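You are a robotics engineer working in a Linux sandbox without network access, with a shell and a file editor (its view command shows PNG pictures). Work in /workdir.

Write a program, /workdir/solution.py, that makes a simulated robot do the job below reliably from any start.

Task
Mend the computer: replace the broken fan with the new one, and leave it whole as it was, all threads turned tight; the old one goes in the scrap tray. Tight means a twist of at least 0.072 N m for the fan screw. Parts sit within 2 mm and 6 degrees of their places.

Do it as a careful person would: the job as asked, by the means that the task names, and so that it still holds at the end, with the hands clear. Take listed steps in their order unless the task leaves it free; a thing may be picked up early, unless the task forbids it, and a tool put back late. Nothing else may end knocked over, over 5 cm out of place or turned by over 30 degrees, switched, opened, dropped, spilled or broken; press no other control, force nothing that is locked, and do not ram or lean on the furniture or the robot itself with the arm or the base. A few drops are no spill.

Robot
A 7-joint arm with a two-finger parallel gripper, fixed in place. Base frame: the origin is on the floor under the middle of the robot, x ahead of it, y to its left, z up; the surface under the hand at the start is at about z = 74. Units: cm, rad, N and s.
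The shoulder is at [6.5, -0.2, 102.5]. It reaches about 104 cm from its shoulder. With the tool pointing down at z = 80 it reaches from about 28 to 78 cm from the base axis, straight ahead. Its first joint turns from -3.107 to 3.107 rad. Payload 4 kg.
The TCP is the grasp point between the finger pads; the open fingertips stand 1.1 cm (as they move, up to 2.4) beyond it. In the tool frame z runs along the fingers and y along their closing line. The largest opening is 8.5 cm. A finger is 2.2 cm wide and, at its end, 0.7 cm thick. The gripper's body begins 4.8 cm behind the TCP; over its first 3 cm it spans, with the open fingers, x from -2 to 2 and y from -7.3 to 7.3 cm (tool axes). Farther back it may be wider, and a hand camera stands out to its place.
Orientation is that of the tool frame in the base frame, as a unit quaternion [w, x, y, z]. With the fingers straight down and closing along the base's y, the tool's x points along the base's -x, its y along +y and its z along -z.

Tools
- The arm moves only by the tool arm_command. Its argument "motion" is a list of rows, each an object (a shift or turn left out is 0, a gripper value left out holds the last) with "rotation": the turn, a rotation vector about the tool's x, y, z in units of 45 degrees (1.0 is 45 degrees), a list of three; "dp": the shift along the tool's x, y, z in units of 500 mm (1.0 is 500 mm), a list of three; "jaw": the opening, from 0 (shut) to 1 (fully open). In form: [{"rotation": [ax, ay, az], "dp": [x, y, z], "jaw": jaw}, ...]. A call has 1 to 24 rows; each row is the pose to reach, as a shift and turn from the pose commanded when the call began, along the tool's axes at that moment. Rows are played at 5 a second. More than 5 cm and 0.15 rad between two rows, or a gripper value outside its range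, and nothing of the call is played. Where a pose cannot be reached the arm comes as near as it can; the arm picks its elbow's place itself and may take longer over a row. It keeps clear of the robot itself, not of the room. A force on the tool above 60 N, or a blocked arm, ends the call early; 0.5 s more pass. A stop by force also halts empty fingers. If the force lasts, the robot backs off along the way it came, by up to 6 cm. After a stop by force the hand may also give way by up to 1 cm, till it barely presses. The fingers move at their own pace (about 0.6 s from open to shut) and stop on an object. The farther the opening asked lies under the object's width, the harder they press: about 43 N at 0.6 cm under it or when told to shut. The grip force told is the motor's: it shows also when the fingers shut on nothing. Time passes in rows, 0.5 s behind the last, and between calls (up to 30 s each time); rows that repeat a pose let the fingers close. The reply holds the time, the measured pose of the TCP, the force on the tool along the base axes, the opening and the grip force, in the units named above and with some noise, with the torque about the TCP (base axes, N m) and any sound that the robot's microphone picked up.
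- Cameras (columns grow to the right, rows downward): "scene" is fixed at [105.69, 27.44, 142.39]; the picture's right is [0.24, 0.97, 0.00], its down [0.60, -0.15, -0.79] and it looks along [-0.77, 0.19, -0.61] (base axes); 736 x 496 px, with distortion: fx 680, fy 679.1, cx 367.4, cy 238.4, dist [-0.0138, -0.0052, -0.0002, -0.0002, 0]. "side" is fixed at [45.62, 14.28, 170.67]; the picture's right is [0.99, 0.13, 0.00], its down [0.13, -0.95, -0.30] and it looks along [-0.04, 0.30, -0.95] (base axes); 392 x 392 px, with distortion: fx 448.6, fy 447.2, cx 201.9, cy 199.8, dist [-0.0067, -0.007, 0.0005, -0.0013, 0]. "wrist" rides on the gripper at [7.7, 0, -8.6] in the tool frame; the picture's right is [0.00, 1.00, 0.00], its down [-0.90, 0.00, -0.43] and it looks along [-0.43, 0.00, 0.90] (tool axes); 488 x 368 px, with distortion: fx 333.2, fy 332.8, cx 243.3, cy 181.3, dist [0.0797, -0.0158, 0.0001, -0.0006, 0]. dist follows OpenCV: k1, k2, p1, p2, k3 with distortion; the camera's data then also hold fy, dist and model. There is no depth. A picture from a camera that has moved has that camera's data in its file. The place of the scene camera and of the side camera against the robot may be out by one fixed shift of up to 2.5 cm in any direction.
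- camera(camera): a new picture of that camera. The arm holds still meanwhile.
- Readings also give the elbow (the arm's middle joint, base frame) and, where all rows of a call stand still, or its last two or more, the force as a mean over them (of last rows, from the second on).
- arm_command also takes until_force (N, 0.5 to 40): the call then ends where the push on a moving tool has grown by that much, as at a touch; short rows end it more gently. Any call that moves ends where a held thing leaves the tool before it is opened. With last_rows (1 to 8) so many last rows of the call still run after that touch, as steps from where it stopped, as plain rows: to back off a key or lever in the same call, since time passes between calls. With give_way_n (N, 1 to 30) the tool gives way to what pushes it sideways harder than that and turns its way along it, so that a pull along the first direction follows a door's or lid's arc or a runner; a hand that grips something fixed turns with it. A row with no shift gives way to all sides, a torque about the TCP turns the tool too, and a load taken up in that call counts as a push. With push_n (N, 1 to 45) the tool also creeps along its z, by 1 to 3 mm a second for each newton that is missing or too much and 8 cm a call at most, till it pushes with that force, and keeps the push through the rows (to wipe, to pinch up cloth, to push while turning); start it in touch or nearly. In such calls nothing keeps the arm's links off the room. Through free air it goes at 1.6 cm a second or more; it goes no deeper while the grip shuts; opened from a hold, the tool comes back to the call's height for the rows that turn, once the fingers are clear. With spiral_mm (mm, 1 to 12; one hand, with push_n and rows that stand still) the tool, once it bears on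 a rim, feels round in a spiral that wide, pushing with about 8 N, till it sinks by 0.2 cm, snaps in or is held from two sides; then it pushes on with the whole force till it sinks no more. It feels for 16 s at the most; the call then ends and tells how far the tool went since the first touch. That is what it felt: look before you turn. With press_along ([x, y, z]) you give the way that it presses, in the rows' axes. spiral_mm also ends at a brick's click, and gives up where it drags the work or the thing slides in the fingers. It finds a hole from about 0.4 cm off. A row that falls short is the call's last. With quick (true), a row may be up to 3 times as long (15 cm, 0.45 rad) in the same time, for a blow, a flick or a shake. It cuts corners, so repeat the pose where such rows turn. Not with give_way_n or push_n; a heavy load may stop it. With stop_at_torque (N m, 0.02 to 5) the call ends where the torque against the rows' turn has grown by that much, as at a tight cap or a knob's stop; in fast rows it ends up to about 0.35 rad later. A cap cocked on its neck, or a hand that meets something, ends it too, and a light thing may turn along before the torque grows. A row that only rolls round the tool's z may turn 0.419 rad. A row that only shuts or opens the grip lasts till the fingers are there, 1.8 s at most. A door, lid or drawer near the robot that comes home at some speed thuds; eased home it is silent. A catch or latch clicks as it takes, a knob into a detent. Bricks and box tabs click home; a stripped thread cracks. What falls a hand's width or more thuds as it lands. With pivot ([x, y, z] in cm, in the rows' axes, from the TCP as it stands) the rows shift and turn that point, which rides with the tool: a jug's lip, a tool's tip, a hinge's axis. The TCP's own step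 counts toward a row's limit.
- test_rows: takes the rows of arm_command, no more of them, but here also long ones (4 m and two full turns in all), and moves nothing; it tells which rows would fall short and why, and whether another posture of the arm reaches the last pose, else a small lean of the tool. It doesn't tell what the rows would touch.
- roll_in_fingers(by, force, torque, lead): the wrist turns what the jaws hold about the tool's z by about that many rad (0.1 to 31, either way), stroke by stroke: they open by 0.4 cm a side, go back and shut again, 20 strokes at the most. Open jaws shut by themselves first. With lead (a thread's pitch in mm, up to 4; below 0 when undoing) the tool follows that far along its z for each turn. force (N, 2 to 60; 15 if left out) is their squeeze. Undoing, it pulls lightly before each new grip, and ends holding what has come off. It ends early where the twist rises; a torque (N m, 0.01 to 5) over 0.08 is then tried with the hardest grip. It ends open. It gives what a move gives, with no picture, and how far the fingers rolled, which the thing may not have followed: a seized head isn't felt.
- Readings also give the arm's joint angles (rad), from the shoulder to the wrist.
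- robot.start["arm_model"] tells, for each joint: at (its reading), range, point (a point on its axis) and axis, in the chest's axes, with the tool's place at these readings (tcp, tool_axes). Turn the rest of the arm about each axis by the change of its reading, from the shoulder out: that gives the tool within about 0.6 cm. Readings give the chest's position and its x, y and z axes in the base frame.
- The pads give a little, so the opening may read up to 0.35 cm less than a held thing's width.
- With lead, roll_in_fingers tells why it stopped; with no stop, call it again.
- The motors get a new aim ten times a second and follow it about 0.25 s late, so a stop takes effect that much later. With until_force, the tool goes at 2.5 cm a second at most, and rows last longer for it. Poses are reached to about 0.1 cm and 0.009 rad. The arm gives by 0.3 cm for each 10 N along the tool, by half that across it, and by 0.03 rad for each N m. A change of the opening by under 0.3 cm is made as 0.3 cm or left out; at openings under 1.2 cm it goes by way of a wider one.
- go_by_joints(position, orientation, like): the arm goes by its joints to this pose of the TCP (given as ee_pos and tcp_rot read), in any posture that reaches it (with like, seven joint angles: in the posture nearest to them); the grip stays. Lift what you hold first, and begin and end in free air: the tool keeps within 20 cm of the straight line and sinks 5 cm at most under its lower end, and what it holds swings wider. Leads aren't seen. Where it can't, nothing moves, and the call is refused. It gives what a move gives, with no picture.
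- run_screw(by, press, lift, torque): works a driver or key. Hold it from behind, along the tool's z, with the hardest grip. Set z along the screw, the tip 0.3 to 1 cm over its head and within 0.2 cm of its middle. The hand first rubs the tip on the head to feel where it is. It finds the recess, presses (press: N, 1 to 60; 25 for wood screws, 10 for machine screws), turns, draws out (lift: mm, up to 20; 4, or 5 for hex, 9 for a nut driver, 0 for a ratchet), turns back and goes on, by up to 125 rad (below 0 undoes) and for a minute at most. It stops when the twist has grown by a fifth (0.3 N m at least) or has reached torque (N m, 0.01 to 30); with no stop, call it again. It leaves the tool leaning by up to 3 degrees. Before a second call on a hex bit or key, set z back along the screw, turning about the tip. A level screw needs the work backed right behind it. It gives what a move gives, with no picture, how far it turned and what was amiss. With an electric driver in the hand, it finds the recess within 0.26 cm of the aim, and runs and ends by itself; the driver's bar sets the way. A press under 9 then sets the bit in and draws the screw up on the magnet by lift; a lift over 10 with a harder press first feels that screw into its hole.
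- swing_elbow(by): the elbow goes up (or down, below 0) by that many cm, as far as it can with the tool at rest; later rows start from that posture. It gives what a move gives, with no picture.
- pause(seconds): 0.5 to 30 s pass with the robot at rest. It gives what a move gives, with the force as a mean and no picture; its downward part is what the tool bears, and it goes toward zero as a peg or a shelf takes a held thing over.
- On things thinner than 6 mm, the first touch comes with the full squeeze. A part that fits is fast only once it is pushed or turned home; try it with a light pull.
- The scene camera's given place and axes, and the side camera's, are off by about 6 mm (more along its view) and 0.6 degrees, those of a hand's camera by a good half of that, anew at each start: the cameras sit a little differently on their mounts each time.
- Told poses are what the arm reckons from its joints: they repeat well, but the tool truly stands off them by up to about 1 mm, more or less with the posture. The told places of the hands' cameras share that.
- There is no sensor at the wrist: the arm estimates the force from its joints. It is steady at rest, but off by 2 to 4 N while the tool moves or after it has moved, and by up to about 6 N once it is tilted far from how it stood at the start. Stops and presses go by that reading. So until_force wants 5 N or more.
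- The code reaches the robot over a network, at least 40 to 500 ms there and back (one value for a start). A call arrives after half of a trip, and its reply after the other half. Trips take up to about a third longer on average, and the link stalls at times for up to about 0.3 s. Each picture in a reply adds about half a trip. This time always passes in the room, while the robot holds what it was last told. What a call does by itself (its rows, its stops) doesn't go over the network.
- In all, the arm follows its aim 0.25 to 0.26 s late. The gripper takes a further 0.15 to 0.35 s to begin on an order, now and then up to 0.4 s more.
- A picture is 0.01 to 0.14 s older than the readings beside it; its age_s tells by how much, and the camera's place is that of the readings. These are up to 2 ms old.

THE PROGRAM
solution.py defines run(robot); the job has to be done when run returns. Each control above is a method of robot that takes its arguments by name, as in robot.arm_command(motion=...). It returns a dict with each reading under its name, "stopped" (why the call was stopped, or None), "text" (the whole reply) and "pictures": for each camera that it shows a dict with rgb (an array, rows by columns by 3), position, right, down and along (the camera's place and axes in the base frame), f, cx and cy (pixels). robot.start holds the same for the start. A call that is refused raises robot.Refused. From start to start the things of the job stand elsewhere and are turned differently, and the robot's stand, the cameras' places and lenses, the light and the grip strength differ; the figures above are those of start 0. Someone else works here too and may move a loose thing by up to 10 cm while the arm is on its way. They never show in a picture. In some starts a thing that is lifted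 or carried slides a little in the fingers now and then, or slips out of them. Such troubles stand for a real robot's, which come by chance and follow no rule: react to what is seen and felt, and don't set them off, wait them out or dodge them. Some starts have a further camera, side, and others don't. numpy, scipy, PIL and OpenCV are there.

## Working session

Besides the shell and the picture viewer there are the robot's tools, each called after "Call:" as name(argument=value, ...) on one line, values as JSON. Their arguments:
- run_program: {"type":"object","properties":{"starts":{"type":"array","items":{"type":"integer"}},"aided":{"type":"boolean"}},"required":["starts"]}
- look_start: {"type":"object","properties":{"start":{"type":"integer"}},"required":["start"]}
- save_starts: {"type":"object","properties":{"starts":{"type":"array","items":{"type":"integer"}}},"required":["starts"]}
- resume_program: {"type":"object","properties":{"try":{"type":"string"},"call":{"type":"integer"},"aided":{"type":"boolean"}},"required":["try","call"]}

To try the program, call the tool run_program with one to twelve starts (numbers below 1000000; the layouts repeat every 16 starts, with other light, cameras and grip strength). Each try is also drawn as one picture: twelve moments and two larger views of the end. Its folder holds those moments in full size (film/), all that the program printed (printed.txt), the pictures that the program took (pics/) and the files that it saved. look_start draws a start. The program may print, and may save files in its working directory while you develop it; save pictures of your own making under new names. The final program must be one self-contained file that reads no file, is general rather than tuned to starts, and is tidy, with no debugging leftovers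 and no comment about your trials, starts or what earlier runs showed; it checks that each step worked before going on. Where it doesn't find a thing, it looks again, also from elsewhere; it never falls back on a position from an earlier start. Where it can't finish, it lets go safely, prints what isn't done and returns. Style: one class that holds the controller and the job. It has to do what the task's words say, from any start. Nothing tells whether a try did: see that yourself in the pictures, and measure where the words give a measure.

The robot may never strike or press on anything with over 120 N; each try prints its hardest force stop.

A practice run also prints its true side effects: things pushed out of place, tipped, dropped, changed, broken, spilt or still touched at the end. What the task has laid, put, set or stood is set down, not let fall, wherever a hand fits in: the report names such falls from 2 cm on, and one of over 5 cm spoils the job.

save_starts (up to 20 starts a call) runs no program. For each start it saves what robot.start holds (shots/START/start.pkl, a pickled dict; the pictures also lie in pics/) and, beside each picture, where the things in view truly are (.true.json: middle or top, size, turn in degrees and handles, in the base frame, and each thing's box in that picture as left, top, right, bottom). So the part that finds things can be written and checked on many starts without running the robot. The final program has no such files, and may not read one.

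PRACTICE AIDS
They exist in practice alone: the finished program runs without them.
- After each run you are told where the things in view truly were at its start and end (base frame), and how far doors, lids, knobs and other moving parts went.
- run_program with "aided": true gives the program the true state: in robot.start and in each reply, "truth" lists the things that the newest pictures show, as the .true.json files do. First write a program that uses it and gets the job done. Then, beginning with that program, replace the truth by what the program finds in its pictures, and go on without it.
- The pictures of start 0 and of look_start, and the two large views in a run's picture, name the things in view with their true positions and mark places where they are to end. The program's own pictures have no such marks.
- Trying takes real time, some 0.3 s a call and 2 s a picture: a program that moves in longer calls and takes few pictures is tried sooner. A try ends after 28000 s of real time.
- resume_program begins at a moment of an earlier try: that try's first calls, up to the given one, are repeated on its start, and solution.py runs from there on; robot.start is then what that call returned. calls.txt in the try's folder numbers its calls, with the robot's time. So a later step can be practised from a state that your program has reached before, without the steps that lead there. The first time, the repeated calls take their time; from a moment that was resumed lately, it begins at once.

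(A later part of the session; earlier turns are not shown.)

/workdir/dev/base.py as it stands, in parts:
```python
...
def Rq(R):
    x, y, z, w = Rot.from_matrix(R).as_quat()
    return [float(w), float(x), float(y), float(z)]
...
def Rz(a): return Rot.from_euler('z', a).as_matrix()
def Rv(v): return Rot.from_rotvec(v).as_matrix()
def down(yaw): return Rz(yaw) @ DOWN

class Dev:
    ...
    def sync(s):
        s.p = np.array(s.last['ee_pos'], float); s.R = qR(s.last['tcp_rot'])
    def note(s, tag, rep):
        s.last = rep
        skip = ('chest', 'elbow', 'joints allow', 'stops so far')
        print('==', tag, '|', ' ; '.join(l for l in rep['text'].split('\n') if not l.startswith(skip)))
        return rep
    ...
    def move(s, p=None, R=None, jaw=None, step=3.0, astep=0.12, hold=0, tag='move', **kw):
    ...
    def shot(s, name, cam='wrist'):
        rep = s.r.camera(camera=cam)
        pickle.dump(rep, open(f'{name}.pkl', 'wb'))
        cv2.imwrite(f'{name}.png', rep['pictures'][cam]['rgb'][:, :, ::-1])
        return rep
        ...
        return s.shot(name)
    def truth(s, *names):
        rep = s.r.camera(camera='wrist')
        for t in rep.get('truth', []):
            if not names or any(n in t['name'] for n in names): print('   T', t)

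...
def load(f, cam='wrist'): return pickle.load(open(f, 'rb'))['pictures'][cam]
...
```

View /workdir/tmp/a.png

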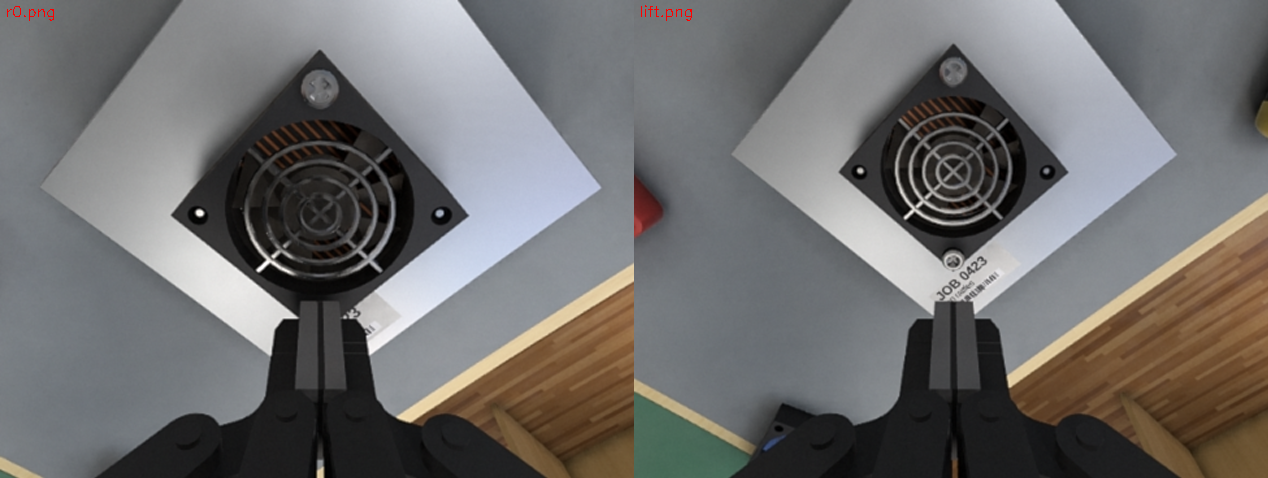

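```bash
cd /workdir; cat > dev/e4.py <<'EOF'
def run(robot):
    d = Dev(robot)
    C = np.array([40.0, 37.9])
    d.move([38, 33, 100], down(-np.pi/2))
    for i, yaw in enumerate((0, -np.pi/2, -np.pi, -1.5*np.pi)):
        d.move([*C, 86], down(yaw)); d.shot(f'cal{i}')
    d.move([*C, 86], down(-np.pi))
    B = C + [15.3, 5.7]
    for k, s in enumerate((-1, 1)):
        S = C + s * 2.45
        d.move([*S, 86], down(-0.75*np.pi), jaw=2.0/8.5, hold=3)
        d.move([*S, 83.25], step=0.5, hold=2)
        d.move(jaw=0, tag='close')
        for i in range(3):
            rep = d.note('roll', robot.roll_in_fingers(by=-25, force=43, lead=-0.1)); d.sync()
            d.truth('fan screw')
            d.shot(f'r{k}{i}')
            if rep['finger_force'] > 10: break
            d.move([*S, 83.3], down(-0.75*np.pi), hold=2)
            d.move(jaw=0, tag='close')
        if k == 0:
            d.move(d.p + [0, 0, 1.5], step=0.5); d.truth('fan screw'); d.shot('lift1')
            d.move(d.p + [0, 0, 2.5], step=0.5); d.truth('fan screw'); d.shot('lift2')
            d.move([*S, 83.5], step=0.15, until_force=6); d.truth('fan screw')
        d.move(jaw=2.0/8.5, hold=3); d.truth('fan screw')
        d.move([*S, 86])
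        d.shot(f'loose{k}')
    d.move([*C, 86], down(-np.pi/2), jaw=1)
    d.shot('both')
EOF
cat dev/base.py dev/e4.py > solution.py
```

```text
(no output)
```

Call:
run_program(starts=[2], aided=true)

```text
start 2: the program ran to its end; ended at 205 s after 46 calls; force stops 0; side effects: none; picture: runs/005_start2/film.png
truly, at the start (base frame, cm): new fan middle [27.7, 36.4, 74.7], turned -85.0 degrees; finger guard middle [40.0, 37.9, 80.3], turned 0.0 degrees; fan screw middle [37.6, 35.4, 79.5], turned 0.0 degrees; fan screw middle [42.5, 40.3, 79.5], turned 0.0 degrees; broken fan middle [40.0, 37.9, 79.1], turned 0.0 degrees; scrap tray top [14.2, 39.8, 74.4], turned 175.0 degrees; mini computer middle [40.0, 37.9, 77.2], turned 0.0 degrees; leaflet middle [32.0, 60.9, 87.3], turned -5.0 degrees; scrap tray middle [14.2, 39.8, 75.1], turned 175.0 degrees; yellow cross screwdriver middle [56.5, 32.5, 75.5], turned 31.0 degrees
truly, at the end (base frame, cm): new fan middle [27.7, 36.4, 74.7], turned -85.0 degrees; finger guard middle [40.0, 37.9, 80.3], turned 0.0 degrees; fan screw middle [37.5, 35.4, 79.9], turned 172.0 degrees; fan screw middle [42.4, 40.3, 79.5], turned 0.0 degrees; broken fan middle [40.0, 37.9, 79.1], turned 0.0 degrees; scrap tray top [14.2, 39.8, 74.4], turned 175.0 degrees; mini computer middle [40.0, 37.9, 77.2], turned 0.0 degrees; yellow cross screwdriver middle [56.5, 32.5, 75.5], turned 31.0 degrees; leaflet middle [32.0, 60.9, 87.3], turned -5.0 degrees; scrap tray middle [14.2, 39.8, 75.1], turned 175.0 degrees
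3, 1.641, 1.581, 2.047, 3.061] ; out of reach, approached as far as the arm can: row 1 (row 1: joint 6, 7 at its end (1 is at the shoulder); short by 0.4 cm and 0.0 rad)
== close | time: 196.7 ; ee_pos: [38.29, 36.05, 85.97] ; tcp_rot: [-0.006, 0.788, -0.615, 0.0] ; contact_force: [-0.4, -1.6, 1.7] ; mean force: [-0.34, -1.67, 1.66] ; moment: [0.17, -0.04, -0.05] ; finger_gap: 0.0 ; finger_force: 18.9 ; joint angles: [0.269, 1.602, -2.053, 1.641, 1.581, 2.047, 3.061]
== roll | time: 198.9 ; ee_pos: [38.29, 36.04, 85.97] ; tcp_rot: [-0.006, 0.788, -0.615, 0.0] ; contact_force: [-0.4, -1.6, 1.6] ; mean force: [-0.34, -1.63, 1.65] ; moment: [0.16, -0.03, -0.06] ; finger_gap: 0.0 ; finger_force: 19.5 ; joint angles: [0.269, 1.602, -2.053, 1.641, 1.581, 2.047, 3.061] ; fingers rolled: 0.0 ; strokes: 0 ; stopped: the jaws are shut, and hold nothing
   T {'name': 'fan screw', 'centre': [37.5, 35.4, 79.9], 'size': [0.9, 0.9, 3.1], 'yaw': 172.0, 'tilt': 0, 'foot_top_z': [78.3, 81.4]}
   T {'name': 'fan screw', 'centre': [42.4, 40.3, 79.5], 'size': [0.9, 0.9, 3.1], 'yaw': 0.0, 'tilt': 0, 'foot_top_z': [78.0, 81.1]}
== move | time: 201.6 ; ee_pos: [38.29, 36.05, 85.97] ; tcp_rot: [-0.006, 0.788, -0.615, 0.0] ; contact_force: [-0.4, -1.6, 1.6] ; mean force: [-0.37, -1.61, 1.57] ; moment: [0.18, -0.05, -0.05] ; finger_gap: 2.01 ; finger_force: 0.3 ; joint angles: [0.269, 1.602, -2.053, 1.641, 1.581, 2.047, 3.061]
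   T {'name': 'fan screw', 'centre': [37.5, 35.4, 79.9], 'size': [0.9, 0.9, 3.1], 'yaw': 172.0, 'tilt': 0, 'foot_top_z': [78.3, 81.4]}
   T {'name': 'fan screw', 'centre': [42.4, 40.3, 79.5], 'size': [0.9, 0.9, 3.1], 'yaw': 0.0, 'tilt': 0, 'foot_top_z': [78.0, 81.1]}
== move | time: 202.9 ; ee_pos: [38.43, 36.05, 85.96] ; tcp_rot: [-0.006, 0.785, -0.619, 0.0] ; contact_force: [-1.2, -1.4, 0.3] ; moment: [0.13, -0.13, -0.04] ; finger_gap: 2.01 ; finger_force: 0.1 ; joint angles: [0.267, 1.6, -2.051, 1.635, 1.583, 2.047, 3.058] ; out of reach, approached as far as the arm can: row 1 (row 1: joint 6, 7 at its end (1 is at the shoulder); short by 2.9 cm and 0.0 rad)
== move | time: 204.7 ; ee_pos: [38.42, 36.05, 85.97] ; tcp_rot: [-0.006, 0.785, -0.619, 0.0] ; contact_force: [-1.3, -1.4, 0.2] ; moment: [0.14, -0.14, -0.04] ; finger_gap: 8.52 ; finger_force: 0.0 ; joint angles: [0.267, 1.6, -2.051, 1.635, 1.583, 2.047, 3.058] ; out of reach, approached as far as the arm can: row 1 (row 1: joint 6, 7 at its end (1 is at the shoulder); short by 0.1 cm and 0.122 rad)
```

```bash
cd /workdir; cat > dev/p.sh <<'EOF'
#!/bin/bash
# compact view of a printed.txt
sed -E -e 's/tcp_rot: \[[^]]*\] ; //; s/joint angles: \[[^]]*\]( ; )?//; s/contact_force: /F/; s/mean force: /mF/; s/ee_pos: /p/; s/finger_gap/gap/; s/finger_force/ff/; s/moment: /M/; s/time: //' -e "s/'size': \[[^]]*\], //; s/'name': //; s/'centre': //; s/'foot_top_z'/z/" "$1" | cut -c1-${2:-330}
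EOF
chmod +x dev/p.sh; dev/p.sh runs/005_start2/printed.txt | tail -n +7
```

```text
== move | 25.3 ; p[37.52, 35.47, 86.02] ; F[-1.3, -0.4, 2.3] ; mF[-0.89, -0.64, 1.84] ; M[0.23, 0.04, -0.02] ; gap: 1.95 ; ff: 0.1 ; 
== move | 27.6 ; p[37.56, 35.42, 83.32] ; F[-0.7, -1.6, 2.5] ; mF[-0.64, -1.61, 2.38] ; M[0.3, -0.01, 0.07] ; gap: 1.95 ; ff: 0.0 ; 
== close | 29.0 ; p[37.58, 35.43, 83.25] ; F[-0.7, -2.3, 1.8] ; mF[-1.08, -1.85, 1.89] ; M[0.31, -0.13, 0.06] ; gap: 0.87 ; ff: 24.5 ; 
== roll | 105.2 ; p[37.55, 35.43, 83.45] ; F[-0.2, -0.1, 0.4] ; mF[-0.2, -0.1, 0.47] ; M[0.1, -0.02, -0.01] ; gap: 1.47 ; ff: 0.0 ; fingers rolled: -16.232 ; strokes: 6
   T {'fan screw', [37.5, 35.4, 79.7], 'yaw': -168.0, 'tilt': 0, z: [78.2, 81.3]}
   T {'fan screw', [42.4, 40.3, 79.5], 'yaw': 0.0, 'tilt': 0, z: [78.0, 81.1]}
== move | 108.5 ; p[37.44, 35.4, 83.38] ; F[-0.6, -0.1, 1.5] ; M[0.12, -0.09, 0.06] ; gap: 1.47 ; ff: 0.1 ; out of reach, approached as far as the arm can: row 5 (row 5: joint 6, 7 at its end (1 is at the shoulder); short by 0.1 cm and 0.052 rad)
== close | 109.9 ; p[37.51, 35.41, 83.42] ; F[2.0, -0.1, 1.0] ; mF[0.85, -0.08, 1.16] ; M[0.25, -0.1, 0.02] ; gap: 0.87 ; ff: 24.1 ; 
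== roll | 175.8 ; p[37.48, 35.4, 84.12] ; F[0.1, -1.7, 1.4] ; M[0.31, 0.02, 0.01] ; gap: 0.84 ; ff: 24.8 ; fingers rolled: -12.217 ; strokes: 5 ; stopped: it has come off its thread and is still held
   T {'fan screw', [37.5, 35.4, 80.3], 'yaw': 171.0, 'tilt': 1, z: [78.8, 81.9]}
   T {'fan screw', [42.4, 40.3, 79.5], 'yaw': 0.0, 'tilt': 0, z: [78.0, 81.1]}
== move | 177.8 ; p[37.51, 35.42, 85.58] ; F[0.6, -0.5, 0.9] ; M[0.11, 0.12, -0.12] ; gap: 0.84 ; ff: 24.6 ; 
   T {'fan screw', [37.6, 35.4, 81.8], 'yaw': 171.0, 'tilt': 1, z: [80.3, 83.4]}
   T {'fan screw', [42.4, 40.3, 79.5], 'yaw': 0.0, 'tilt': 0, z: [78.0, 81.1]}
== move | 180.2 ; p[37.54, 35.41, 88.14] ; F[-0.1, -0.2, 0.1] ; M[0.09, 0.15, 0.05] ; gap: 0.84 ; ff: 25.1 ; 
   T {'fan screw', [37.5, 35.5, 84.4], 'yaw': 171.0, 'tilt': 1, z: [82.8, 85.9]}
   T {'fan screw', [42.4, 40.3, 79.5], 'yaw': 0.0, 'tilt': 0, z: [78.0, 81.1]}
== move | 186.5 ; p[37.5, 35.43, 84.54] ; F[0.0, -1.6, 1.4] ; M[0.29, 0.02, 0.09] ; gap: 0.84 ; ff: 24.7 ; 
== move | 188.6 ; p[37.49, 35.44, 83.65] ; F[-3.2, -1.9, 4.2] ; M[0.14, -0.2, 0.04] ; gap: 0.84 ; ff: 24.7 ; 
   T {'fan screw', [37.5, 35.4, 79.9], 'yaw': 172.0, 'tilt': 0, z: [78.3, 81.4]}
   T {'fan screw', [42.4, 40.3, 79.5], 'yaw': 0.0, 'tilt': 0, z: [78.0, 81.1]}
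== move | 190.9 ; p[37.54, 35.44, 83.51] ; F[-0.9, -0.9, 1.6] ; mF[-1.45, -1.16, 2.13] ; M[0.2, -0.04, 0.09] ; gap: 2.01 ; ff: 0.1 ; 
   T {'fan screw', [37.5, 35.4, 79.9], 'yaw': 172.0, 'tilt': 0, z: [78.3, 81.4]}
   T {'fan screw', [42.4, 40.3, 79.5], 'yaw': 0.0, 'tilt': 0, z: [78.0, 81.1]}
== move | 192.1 ; p[37.6, 35.43, 86.04] ; F[-0.7, -0.4, 0.3] ; M[0.13, -0.03, 0.01] ; gap: 2.01 ; ff: 0.2 ; 
== move | 194.4 ; p[38.21, 36.1, 85.94] ; F[-1.1, -1.7, 1.3] ; M[0.17, -0.18, -0.03] ; gap: 2.01 ; ff: 0.1 ; out of reach, approached as far as the arm can: row 4 (row 4: joint 6, 7 at its end (1 is at the shoulder); short by 0.5 cm and 0.14 rad)
== move | 195.4 ; p[38.29, 36.04, 85.97] ; F[-0.3, -1.7, 1.7] ; M[0.18, -0.04, -0.04] ; gap: 2.01 ; ff: 0.0 ; out of reach, approached as far as the arm can: row 1 (row 1: joint 6, 7 at its end (1 is at the shoulder); short by 0.4 cm and 0.0 rad)
== close | 196.7 ; p[38.29, 36.05, 85.97] ; F[-0.4, -1.6, 1.7] ; mF[-0.34, -1.67, 1.66] ; M[0.17, -0.04, -0.05] ; gap: 0.0 ; ff: 18.9 ; 
== roll | 198.9 ; p[38.29, 36.04, 85.97] ; F[-0.4, -1.6, 1.6] ; mF[-0.34, -1.63, 1.65] ; M[0.16, -0.03, -0.06] ; gap: 0.0 ; ff: 19.5 ; fingers rolled: 0.0 ; strokes: 0 ; stopped: the jaws are shut, and hold nothing
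   T {'fan screw', [37.5, 35.4, 79.9], 'yaw': 172.0, 'tilt': 0, z: [78.3, 81.4]}
   T {'fan screw', [42.4, 40.3, 79.5], 'yaw': 0.0, 'tilt': 0, z: [78.0, 81.1]}
== move | 201.6 ; p[38.29, 36.05, 85.97] ; F[-0.4, -1.6, 1.6] ; mF[-0.37, -1.61, 1.57] ; M[0.18, -0.05, -0.05] ; gap: 2.01 ; ff: 0.3 ; 
   T {'fan screw', [37.5, 35.4, 79.9], 'yaw': 172.0, 'tilt': 0, z: [78.3, 81.4]}
   T {'fan screw', [42.4, 40.3, 79.5], 'yaw': 0.0, 'tilt': 0, z: [78.0, 81.1]}
== move | 202.9 ; p[38.43, 36.05, 85.96] ; F[-1.2, -1.4, 0.3] ; M[0.13, -0.13, -0.04] ; gap: 2.01 ; ff: 0.1 ; out of reach, approached as far as the arm can: row 1 (row 1: joint 6, 7 at its end (1 is at the shoulder); short by 2.9 cm and 0.0 rad)
== move | 204.7 ; p[38.42, 36.05, 85.97] ; F[-1.3, -1.4, 0.2] ; M[0.14, -0.14, -0.04] ; gap: 8.52 ; ff: 0.0 ; out of reach, approached as far as the arm can: row 1 (row 1: joint 6, 7 at its end (1 is at the shoulder); short by 0.1 cm and 0.122 rad)
```

```bash
cd /workdir/runs/005_start2; grep -E "roll|close" printed.txt | sed -E 's/.*(tcp_rot: \[[^]]*\]).*(joint angles: \[[^]]*\]).*/\1 \2/' | head -5; python3 - <<'EOF'
import cv2, numpy as np
ims=[]
for n in ['r00','r01','lift1','lift2','loose0','cal0']:
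    im=cv2.imread(n+'.png')
    ims.append(cv2.resize(im[110:330,134:354],None,fx=3,fy=3,interpolation=cv2.INTER_CUBIC))
cv2.imwrite('../../tmp/a.png',np.vstack([np.hstack(ims[:3]),np.hstack(ims[3:])]))
EOF
```

```text
tcp_rot: [-0.001, 0.925, 0.38, 0.001] joint angles: [1.155, 0.67, 0.487, 1.728, -0.4, 0.841, 0.291]
tcp_rot: [0.004, -0.605, 0.796, -0.001] joint angles: [0.276, 0.876, -0.977, 1.693, 0.836, 1.04, 2.899]
tcp_rot: [-0.004, 0.796, -0.605, 0.001] joint angles: [0.26, 1.658, -2.042, 1.696, 1.614, 2.047, 3.06]
tcp_rot: [0.007, -0.681, 0.732, -0.002] joint angles: [0.194, 0.995, -1.211, 1.695, 1.014, 1.196, 2.964]
tcp_rot: [-0.006, 0.788, -0.615, 0.0] joint angles: [0.269, 1.602, -2.053, 1.641, 1.581, 2.047, 3.061]
```

View /workdir/tmp/a.png

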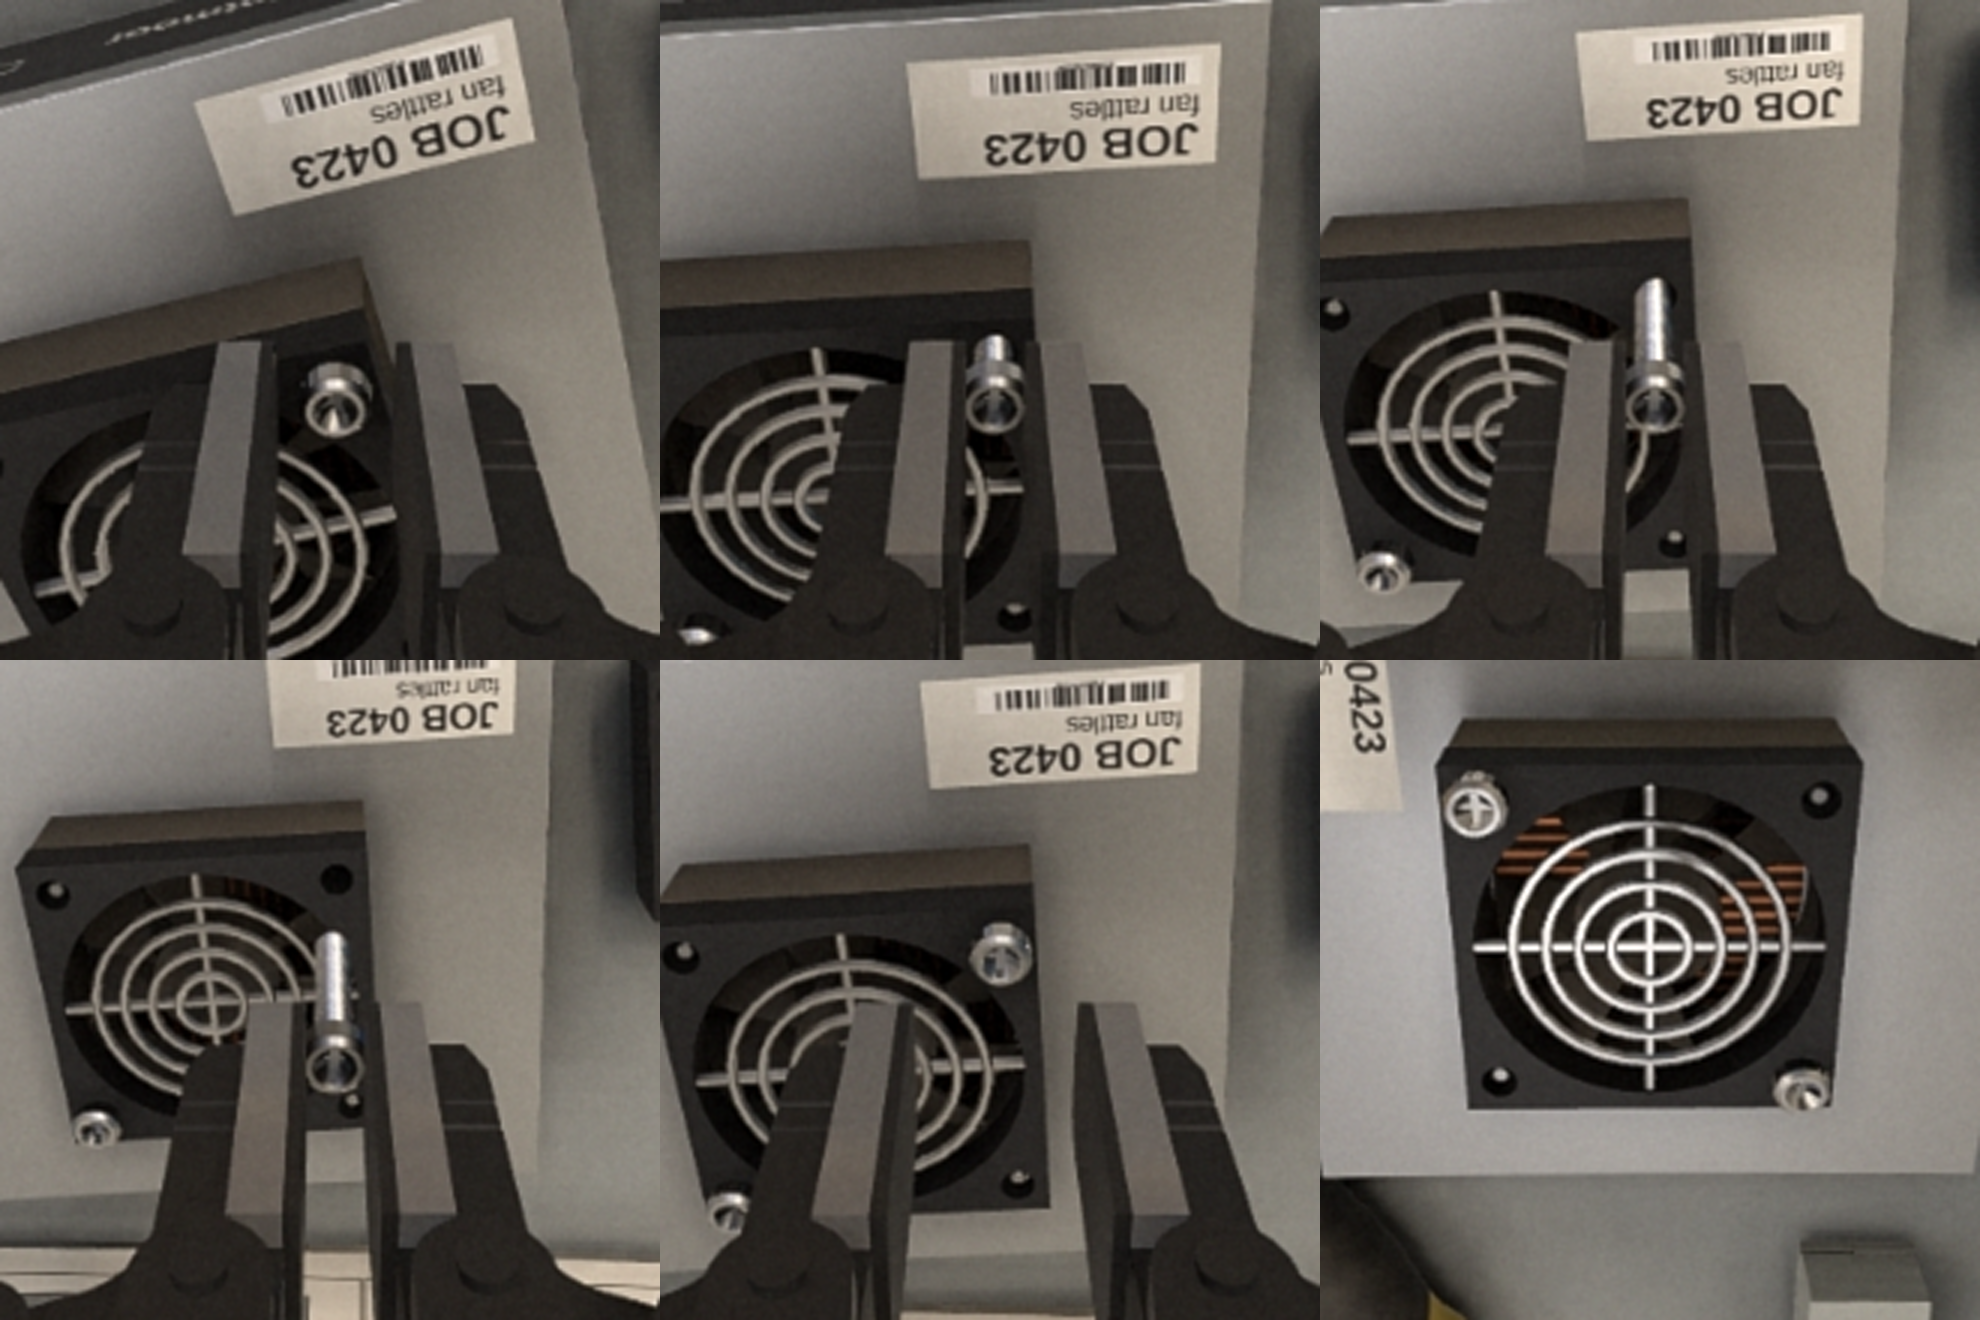

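```bash
cd /workdir; python3 - <<'EOF'
s=open('dev/base.py').read()
s=s.replace("""    def truth(s, *names):""","""    def fk(s, q):
        m = ARM
        R = np.eye(3); t = np.zeros(3)
        for qi, a0, pt, ax in zip(q, m['at'], m['point'], m['axis']):
            ax = np.array(ax) / np.linalg.norm(ax); Ri = Rv(ax * (qi - a0)); pt = np.array(pt)
            t = t + R @ (pt - Ri @ pt); R = R @ Ri
        return R @ np.array(m['tcp']) + t + [0, 0, 102.5], R @ np.array(m['tool_axes']).T
    def ik(s, p, R):
        from scipy.optimize import least_squares
        az = np.arctan2(p[1], p[0] - 6)
        yaw = np.arctan2(-R[0, 1], R[1, 1])
        q7 = (yaw - az) % (2 * np.pi) - np.pi
        def res(x):
            pp, RR = s.fk(np.insert(x, 2, 0))
            return np.r_[pp - p, 30 * Rot.from_matrix(R.T @ RR).as_rotvec()]
        r = least_squares(res, [az, 0.8, 1.2, 0, 1.1, q7])
        return np.insert(r.x, 2, 0), np.linalg.norm(r.fun)
    def go(s, p, R, tag='go'):
        p = np.asarray(p, float)
        q, e = s.ik(p, R)
        rep = s.r.go_by_joints(position=list(map(float, p)), orientation=Rq(R), like=list(map(float, q)))
        s.note(f'{tag} {np.round(p,2)} q{np.round(q,2)} e{e:.2f}', rep)
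        s.p, s.R = p, R
        return rep
    def truth(s, *names):""")
import pickle
m=pickle.load(open('shots/0/start.pkl','rb'))['arm_model']
s+='ARM = '+repr(m)+'\n'
open('dev/base.py','w').write(s)
EOF
python3 -c "
import sys; sys.path.insert(0,'dev')
from base import *
d=Dev.__new__(Dev)
print(d.fk([0.276, 0.876, -0.977, 1.693, 0.836, 1.04, 2.899])[0], Rq(d.fk([0.276, 0.876, -0.977, 1.693, 0.836, 1.04, 2.899])[1]))
print(d.fk([0.672, 1.337, 0.152, 0.023, -0.154, 1.778, -0.318])[0])
for p in ([57.45,50.35,83.3],[57.45,50.35,84.5],[57.45,50.35,87],[52.45,55.35,83.3],[52.45,55.35,87]):
    print(p,d.ik(np.array(p),down(-2.3)))
"
cat > dev/e5.py <<'EOF'
def run(robot):
    d = Dev(robot)
    C = np.array([40.0, 37.9])
    d.move(d.p + [0, 0, 3])
    d.go([*(C + 2.45), 90], down(-0.75*np.pi))
    S = C + 2.45
    d.move([*S, 86], jaw=2.0/8.5, hold=3)
    for i in range(4):
        d.move([*S, 83.25 + 0.1 * i], step=0.5, hold=2)
        d.move(jaw=0, tag='close')
        rep = d.note('roll', robot.roll_in_fingers(by=-25, force=43, lead=-0.1)); d.sync()
        d.truth('fan screw')
        if rep['finger_force'] > 10: break
        d.move(d.p + [0, 0, 4])
        d.go([*S, 87], down(-0.75*np.pi))
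    d.move([*S, 83.5], step=0.15, until_force=6); d.truth('fan screw')
    d.move(jaw=2.0/8.5, hold=3); d.truth('fan screw')
    d.move([*S, 87])
    d.go([*C, 87], down(-np.pi/2))
    d.move(jaw=7.2/8.5, hold=3)
    d.shot('both')
    d.move([*C, 81.75], step=0.5, hold=2)
    d.shot('atguard')
    d.move(jaw=0, tag='close')
    d.shot('holdguard')
    d.move(d.p + [0, 0, 1], step=0.2); d.truth('guard', 'fan')
    d.shot('g1')
    d.move(d.p + [0, 0, 3], step=0.3); d.truth('guard', 'fan')
    d.shot('g2'); d.shot('g2s', 'scene')
EOF
cat dev/base.py dev/e5.py > solution.py; grep -n "" runs/005_start2/calls.txt | sed -n 28,36p
```

```text
[37.58635595 35.35623967 83.43647546] [0.002811235646674894, -0.6048951294911284, 0.7962994515310119, -0.0010783151022383055]
[62.1505043  44.78800604 87.70045841]
[57.45, 50.35, 83.3] (array([7.72784252e-01, 1.30209132e+00, 0.00000000e+00, 2.50402213e-01,
       6.69932890e-05, 1.58917654e+00, 6.88798824e-02]), np.float64(3.1732367207303373e-12))
[57.45, 50.35, 84.5] (array([7.72783743e-01, 1.30730667e+00, 0.00000000e+00, 2.00233894e-01,
       7.01591505e-05, 1.63412951e+00, 6.88802054e-02]), np.float64(1.3807071767105898e-14))
[57.45, 50.35, 87] (array([7.72778670e-01, 1.35927062e+00, 0.00000000e+00, 1.96809057e-05,
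       7.73107813e-05, 1.78032204e+00, 6.88844477e-02]), np.float64(0.08691087288186224))
[52.45, 55.35, 83.3] (array([ 8.70798337e-01,  1.33211483e+00,  0.00000000e+00,  1.81449878e-01,
        7.01780982e-05,  1.62810537e+00, -2.91349523e-02]), np.float64(3.024653292409487e-14))
[52.45, 55.35, 87] (array([ 8.70786515e-01,  1.35966051e+00,  0.00000000e+00,  1.94494092e-05,
        6.85716677e-05,  1.77551763e+00, -2.91246837e-02]), np.float64(0.2732361649588041))
28:28 186.5 s arm_command
29:29 188.6 s arm_command
30:30 188.9 s camera
31:31 190.9 s arm_command
32:32 191.1 s camera
33:33 192.1 s arm_command
34:34 192.4 s camera
35:35 194.4 s arm_command
36:36 195.4 s arm_command
```

Call:
resume_program(try="runs/005_start2", call=33, aided=true)

```text
start 2: the program ran to its end; ended at 342 s after 38 calls; force stops 0; side effects: mc case was pushed out of place; mc guard is still touched; picture: runs/006_start2/film.png
truly, at the start (base frame, cm): new fan middle [27.7, 36.4, 74.7], turned -85.0 degrees; finger guard middle [40.0, 37.9, 80.3], turned 0.0 degrees; fan screw middle [37.6, 35.4, 79.5], turned 0.0 degrees; fan screw middle [42.5, 40.3, 79.5], turned 0.0 degrees; broken fan middle [40.0, 37.9, 79.1], turned 0.0 degrees; scrap tray top [14.2, 39.8, 74.4], turned 175.0 degrees; mini computer middle [40.0, 37.9, 77.2], turned 0.0 degrees; leaflet middle [32.0, 60.9, 87.3], turned -5.0 degrees; scrap tray middle [14.2, 39.8, 75.1], turned 175.0 degrees; yellow cross screwdriver middle [56.5, 32.5, 75.5], turned 31.0 degrees
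truly, at the end (base frame, cm): new fan middle [27.7, 36.4, 74.7], turned -85.0 degrees; finger guard middle [40.0, 37.9, 84.1], turned 0.0 degrees; fan screw middle [37.5, 35.4, 83.4], turned 172.0 degrees; fan screw middle [42.4, 40.4, 83.4], turned 0.0 degrees; broken fan middle [40.1, 38.0, 82.4], turned 1.0 degrees; scrap tray top [14.2, 39.8, 74.4], turned 175.0 degrees; mini computer middle [40.4, 38.2, 80.4], turned 1.0 degrees; yellow cross screwdriver middle [56.5, 32.5, 75.5], turned 31.0 degrees; leaflet middle [32.0, 60.9, 87.3], turned -5.0 degrees; scrap tray middle [14.2, 39.8, 75.1], turned 175.0 degrees
 -0.028, 1.546, 0.021, 0.951, 0.719]
== move | time: 332.7 ; ee_pos: [39.99, 37.91, 81.79] ; tcp_rot: [0.0, 0.707, 0.708, 0.001] ; contact_force: [-0.7, -1.6, 2.5] ; mean force: [-0.69, -1.56, 2.39] ; moment: [0.29, 0.06, 0.06] ; finger_gap: 7.23 ; finger_force: 0.1 ; joint angles: [0.819, 0.723, -0.031, 1.597, 0.028, 0.822, 0.712]
== close | time: 335.0 ; ee_pos: [40.01, 37.91, 81.81] ; tcp_rot: [0.0, 0.707, 0.708, 0.0] ; contact_force: [-1.1, -2.0, 5.2] ; mean force: [-1.01, -1.97, 3.93] ; moment: [0.26, 0.05, 0.07] ; finger_gap: 6.0 ; finger_force: 25.0 ; joint angles: [0.819, 0.723, -0.031, 1.593, 0.028, 0.827, 0.712]
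== move | time: 337.0 ; ee_pos: [39.89, 37.85, 82.21] ; tcp_rot: [0.0, 0.706, 0.708, -0.002] ; contact_force: [-1.9, -0.6, -8.7] ; moment: [-0.15, 0.15, -0.1] ; finger_gap: 6.0 ; finger_force: 24.9 ; joint angles: [0.817, 0.716, -0.033, 1.59, 0.03, 0.84, 0.712]
   T {'name': 'new fan', 'centre': [27.7, 36.4, 74.7], 'size': [6.0, 6.0, 1.5], 'yaw': -85.0, 'tilt': 0, 'foot_top_z': [74.0, 75.5]}
   T {'name': 'finger guard', 'centre': [39.9, 37.8, 80.9], 'size': [6.0, 6.0, 0.8], 'yaw': 0.0, 'tilt': 1, 'foot_top_z': [80.5, 81.3]}
   T {'name': 'fan screw', 'centre': [37.4, 35.3, 80.2], 'size': [0.9, 0.9, 3.1], 'yaw': 173.0, 'tilt': 1, 'foot_top_z': [78.6, 81.7]}
   T {'name': 'fan screw', 'centre': [42.3, 40.3, 80.1], 'size': [0.9, 0.9, 3.1], 'yaw': -1.0, 'tilt': 2, 'foot_top_z': [78.6, 81.7]}
   T {'name': 'broken fan', 'centre': [39.9, 37.9, 79.4], 'size': [6.0, 6.0, 1.5], 'yaw': 0.0, 'tilt': 2, 'foot_top_z': [78.5, 80.4]}
== move | time: 340.5 ; ee_pos: [39.96, 37.85, 85.57] ; tcp_rot: [0.0, 0.706, 0.708, -0.001] ; contact_force: [-1.8, -1.5, -11.5] ; moment: [0.1, 0.08, -0.07] ; finger_gap: 6.0 ; finger_force: 24.8 ; joint angles: [0.813, 0.665, -0.038, 1.559, 0.03, 0.92, 0.712]
   T {'name': 'new fan', 'centre': [27.7, 36.4, 74.7], 'size': [6.0, 6.0, 1.5], 'yaw': -85.0, 'tilt': 0, 'foot_top_z': [74.0, 75.5]}
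   T {'name': 'finger guard', 'centre': [40.0, 37.9, 84.1], 'size': [6.0, 6.0, 0.8], 'yaw': 0.0, 'tilt': 0, 'foot_top_z': [83.7, 84.5]}
   T {'name': 'fan screw', 'centre': [37.5, 35.4, 83.4], 'size': [0.9, 0.9, 3.1], 'yaw': 172.0, 'tilt': 3, 'foot_top_z': [81.8, 85.0]}
   T {'name': 'fan screw', 'centre': [42.4, 40.4, 83.4], 'size': [0.9, 0.9, 3.1], 'yaw': -1.0, 'tilt': 10, 'foot_top_z': [81.8, 85.1]}
   T {'name': 'broken fan', 'centre': [40.1, 38.0, 82.4], 'size': [6.0, 6.0, 1.5], 'yaw': 0.0, 'tilt': 9, 'foot_top_z': [81.0, 83.7]}
```

```bash
cd /workdir; dev/p.sh runs/006_start2/printed.txt; grep "== go" runs/006_start2/printed.txt | sed -E 's/.*(tcp_rot: \[[^]]*\]).*(joint angles: \[[^]]*\]).*/\1 \2/'
```

```text
== move | 193.1 ; p[37.62, 35.47, 89.04] ; F[-1.5, -0.5, 0.7] ; M[0.21, -0.17, -0.06] ; gap: 2.01 ; ff: 0.0 ; 
== go [42.45 40.35 90.  ] q[ 0.83  0.68  0.    1.37  0.    1.1  -0.05] e0.00 | 202.9 ; p[42.41, 40.36, 90.02] ; F[-1.1, -0.9, 0.5] ; M[0.16, -0.15, 0.0] ; gap: 2.01 ; ff: 0.1 ; 
== move | 204.7 ; p[42.44, 40.37, 86.0] ; F[-0.9, -0.8, 2.2] ; mF[-0.74, -0.75, 1.66] ; M[0.07, -0.12, -0.01] ; gap: 2.01 ; ff: 0.0 ; 
== move | 207.0 ; p[42.41, 40.36, 83.25] ; F[-1.6, -0.4, 1.4] ; mF[-1.46, -0.45, 1.27] ; M[-0.05, -0.29, -0.03] ; gap: 2.01 ; ff: 0.1 ; 
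== close | 208.3 ; p[42.5, 40.33, 83.31] ; F[0.6, -2.9, 1.9] ; mF[-0.68, -1.54, 1.59] ; M[0.09, -0.2, -0.01] ; gap: 0.87 ; ff: 25.2 ; 
== roll | 220.1 ; p[42.57, 40.3, 83.51] ; F[-1.1, -1.4, 1.7] ; mF[-1.19, -1.52, 1.75] ; M[0.21, -0.11, -0.05] ; gap: 1.41 ; ff: 0.0 ; fingers rolled: -0.209 ; strokes: 2 ; stopped: it turns too hard, or the strokes slip, at about 0.03 N m
   T {'fan screw', [37.5, 35.4, 79.9], 'yaw': 172.0, 'tilt': 0, z: [78.3, 81.4]}
   T {'fan screw', [42.4, 40.3, 79.5], 'yaw': 0.0, 'tilt': 0, z: [78.0, 81.1]}
== move | 221.6 ; p[42.54, 40.33, 87.51] ; F[-1.5, -0.2, 1.5] ; M[0.16, -0.12, -0.06] ; gap: 1.41 ; ff: 0.1 ; 
== go [42.45 40.35 87.  ] q[ 0.83  0.71  0.    1.4   0.    1.02 -0.05] e0.00 | 223.2 ; p[42.46, 40.35, 86.99] ; F[-1.5, -0.4, 0.9] ; M[0.0, -0.28, 0.07] ; gap: 1.41 ; ff: 0.1 ; 
== move | 225.9 ; p[42.44, 40.34, 83.35] ; F[-0.5, -0.2, 0.8] ; mF[-0.45, -0.25, 0.84] ; M[0.02, -0.09, 0.0] ; gap: 1.41 ; ff: 0.0 ; 
== close | 227.5 ; p[42.49, 40.37, 83.48] ; F[-0.1, -1.1, 3.9] ; mF[-0.26, -0.84, 2.63] ; M[0.27, -0.02, -0.08] ; gap: 0.0 ; ff: 15.1 ; 
== roll | 300.7 ; p[42.45, 40.23, 83.31] ; F[-0.8, -0.7, 1.0] ; mF[-0.82, -0.69, 1.03] ; M[0.25, -0.02, 0.04] ; gap: 1.29 ; ff: 0.1 ; fingers rolled: -12.933 ; strokes: 6
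   T {'fan screw', [37.5, 35.4, 79.9], 'yaw': 172.0, 'tilt': 0, z: [78.3, 81.4]}
   T {'fan screw', [42.4, 40.3, 79.7], 'yaw': 5.0, 'tilt': 0, z: [78.1, 81.2]}
== move | 302.4 ; p[42.44, 40.23, 87.32] ; F[-0.4, -1.3, 2.0] ; M[0.21, 0.01, -0.07] ; gap: 1.29 ; ff: 0.1 ; 
== go [42.45 40.35 87.  ] q[ 0.83  0.71  0.    1.4   0.    1.02 -0.05] e0.00 | 311.9 ; p[42.5, 40.36, 87.02] ; F[-1.4, -0.8, -0.5] ; M[0.19, -0.21, 0.03] ; gap: 1.29 ; ff: 0.1 ; 
== move | 314.6 ; p[42.47, 40.32, 83.44] ; F[-1.1, -1.3, 3.3] ; mF[-1.04, -1.2, 3.14] ; M[0.21, -0.21, 0.07] ; gap: 1.29 ; ff: 0.1 ; 
== close | 316.0 ; p[42.48, 40.38, 83.66] ; F[0.2, -0.8, 6.0] ; mF[-0.83, -1.1, 4.37] ; M[0.12, 0.01, 0.03] ; gap: 0.0 ; ff: 14.7 ; 
== roll | 318.2 ; p[42.46, 40.36, 83.67] ; F[-0.5, -0.5, 2.4] ; mF[-0.15, -0.62, 3.95] ; M[0.03, -0.09, 0.05] ; gap: 0.0 ; ff: 14.9 ; fingers rolled: 0.0 ; strokes: 0 ; stopped: the grip shut on nothing
   T {'fan screw', [37.5, 35.4, 79.9], 'yaw': 172.0, 'tilt': 0, z: [78.3, 81.4]}
   T {'fan screw', [42.4, 40.3, 79.7], 'yaw': -1.0, 'tilt': 0, z: [78.1, 81.2]}
== move | 319.7 ; p[42.46, 40.36, 83.66] ; F[-1.2, -1.2, 5.5] ; M[0.01, -0.07, 0.06] ; gap: 0.0 ; ff: 15.0 ; 
   T {'fan screw', [37.5, 35.4, 79.9], 'yaw': 172.0, 'tilt': 0, z: [78.3, 81.4]}
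   T {'fan screw', [42.4, 40.3, 79.7], 'yaw': -1.0, 'tilt': 0, z: [78.1, 81.2]}
== move | 321.7 ; p[42.48, 40.35, 83.44] ; F[-1.5, 0.3, 0.8] ; mF[-1.47, -0.21, 1.97] ; M[-0.06, -0.18, 0.1] ; gap: 2.01 ; ff: 0.1 ; 
   T {'fan screw', [37.5, 35.4, 79.9], 'yaw': 172.0, 'tilt': 0, z: [78.3, 81.4]}
   T {'fan screw', [42.4, 40.3, 79.7], 'yaw': -1.0, 'tilt': 0, z: [78.1, 81.2]}
== move | 323.2 ; p[42.43, 40.31, 86.99] ; F[-1.6, -0.8, 0.6] ; M[0.21, -0.23, -0.11] ; gap: 2.01 ; ff: 0.1 ; 
== go [40.  37.9 87. ] q[0.84 0.64 0.   1.54 0.   0.95 0.73] e0.00 | 326.4 ; p[39.99, 37.89, 87.04] ; F[-1.2, -0.5, 1.1] ; M[0.18, -0.14, -0.15] ; gap: 2.01 ; ff: 0.1 ; 
== move | 329.1 ; p[39.98, 37.9, 86.99] ; F[-1.7, 0.1, 1.2] ; mF[-1.64, -0.07, 1.21] ; M[0.04, -0.18, -0.13] ; gap: 7.23 ; ff: 0.1 ; 
== move | 332.7 ; p[39.99, 37.91, 81.79] ; F[-0.7, -1.6, 2.5] ; mF[-0.69, -1.56, 2.39] ; M[0.29, 0.06, 0.06] ; gap: 7.23 ; ff: 0.1 ; 
== close | 335.0 ; p[40.01, 37.91, 81.81] ; F[-1.1, -2.0, 5.2] ; mF[-1.01, -1.97, 3.93] ; M[0.26, 0.05, 0.07] ; gap: 6.0 ; ff: 25.0 ; 
== move | 337.0 ; p[39.89, 37.85, 82.21] ; F[-1.9, -0.6, -8.7] ; M[-0.15, 0.15, -0.1] ; gap: 6.0 ; ff: 24.9 ; 
   T {'new fan', [27.7, 36.4, 74.7], 'yaw': -85.0, 'tilt': 0, z: [74.0, 75.5]}
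   T {'finger guard', [39.9, 37.8, 80.9], 'yaw': 0.0, 'tilt': 1, z: [80.5, 81.3]}
   T {'fan screw', [37.4, 35.3, 80.2], 'yaw': 173.0, 'tilt': 1, z: [78.6, 81.7]}
   T {'fan screw', [42.3, 40.3, 80.1], 'yaw': -1.0, 'tilt': 2, z: [78.6, 81.7]}
   T {'broken fan', [39.9, 37.9, 79.4], 'yaw': 0.0, 'tilt': 2, z: [78.5, 80.4]}
== move | 340.5 ; p[39.96, 37.85, 85.57] ; F[-1.8, -1.5, -11.5] ; M[0.1, 0.08, -0.07] ; gap: 6.0 ; ff: 24.8 ; 
   T {'new fan', [27.7, 36.4, 74.7], 'yaw': -85.0, 'tilt': 0, z: [74.0, 75.5]}
   T {'finger guard', [40.0, 37.9, 84.1], 'yaw': 0.0, 'tilt': 0, z: [83.7, 84.5]}
   T {'fan screw', [37.5, 35.4, 83.4], 'yaw': 172.0, 'tilt': 3, z: [81.8, 85.0]}
   T {'fan screw', [42.4, 40.4, 83.4], 'yaw': -1.0, 'tilt': 10, z: [81.8, 85.1]}
   T {'broken fan', [40.1, 38.0, 82.4], 'yaw': 0.0, 'tilt': 9, z: [81.0, 83.7]}
tcp_rot: [-0.001, 0.924, 0.383, 0.0] joint angles: [0.822, 0.677, -0.019, 1.368, 0.01, 1.096, -0.058]
tcp_rot: [0.0, 0.925, 0.38, 0.0] joint angles: [0.815, 0.714, -0.033, 1.405, 0.024, 1.023, -0.072]
tcp_rot: [-0.001, 0.924, 0.383, 0.0] joint angles: [0.817, 0.716, -0.024, 1.401, 0.016, 1.026, -0.058]
tcp_rot: [0.0, 0.706, 0.708, 0.001] joint angles: [0.82, 0.642, -0.028, 1.546, 0.021, 0.951, 0.719]
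```

```bash
cd /workdir; python3 - <<'EOF'
s=open('dev/base.py').read()
s=s.replace("""    def truth(s, *names):""","""    def roll(s, a, rate=0.4, dz=0., hold=0, tag='roll', **kw):
        n = int(np.ceil(abs(a) / rate))
        m = [{'dp': [0, 0, dz * i / n / 50], 'rotation': [0, 0, a * i / n / (np.pi / 4)]} for i in range(1, n + 1)]
        rep = s.note(tag, s.r.arm_command(motion=m + [m[-1]] * hold, **kw))
        if rep['stopped'] or 'out of reach' in rep['text']: s.sync()
        else: s.p = s.p + s.R[:, 2] * dz; s.R = s.R @ Rz(a)
        return rep
    def truth(s, *names):""")
open('dev/base.py','w').write(s)
EOF
cat > dev/e6.py <<'EOF'
def run(robot):
    d = Dev(robot)
    C = np.array([55.0, 42.9])
    S = C - 2.45
    d.go([*S, 92], down(-0.75*np.pi))
    d.move([*S, 85], jaw=1.7/8.5, hold=3)
    print('free rolls')
    for i in range(3): d.roll(0.15, rate=0.03, hold=2)
    for i in range(3): d.roll(-0.15, rate=0.03, hold=2)
    d.roll(1, rate=0.05, stop_at_torque=0.05)
    d.roll(-1, rate=0.05, stop_at_torque=0.05)
    d.move([*S, 83.15], down(-0.75*np.pi), step=0.4, hold=3)
    d.move(jaw=0, tag='close')
    d.truth('fan screw')
    for i in range(10):
        d.roll(0.15, rate=0.03, hold=3); d.truth('fan screw')
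    d.move(jaw=1.7/8.5, tag='open'); d.truth('fan screw')
    d.move(jaw=0, tag='close')
    for i in range(10):
        d.roll(-0.15, rate=0.03, hold=3); d.truth('fan screw')
    d.move(jaw=1.7/8.5, tag='open')
    d.move([*S, 86])
EOF
cat dev/base.py dev/e6.py > solution.py
```

```text
(no output)
```

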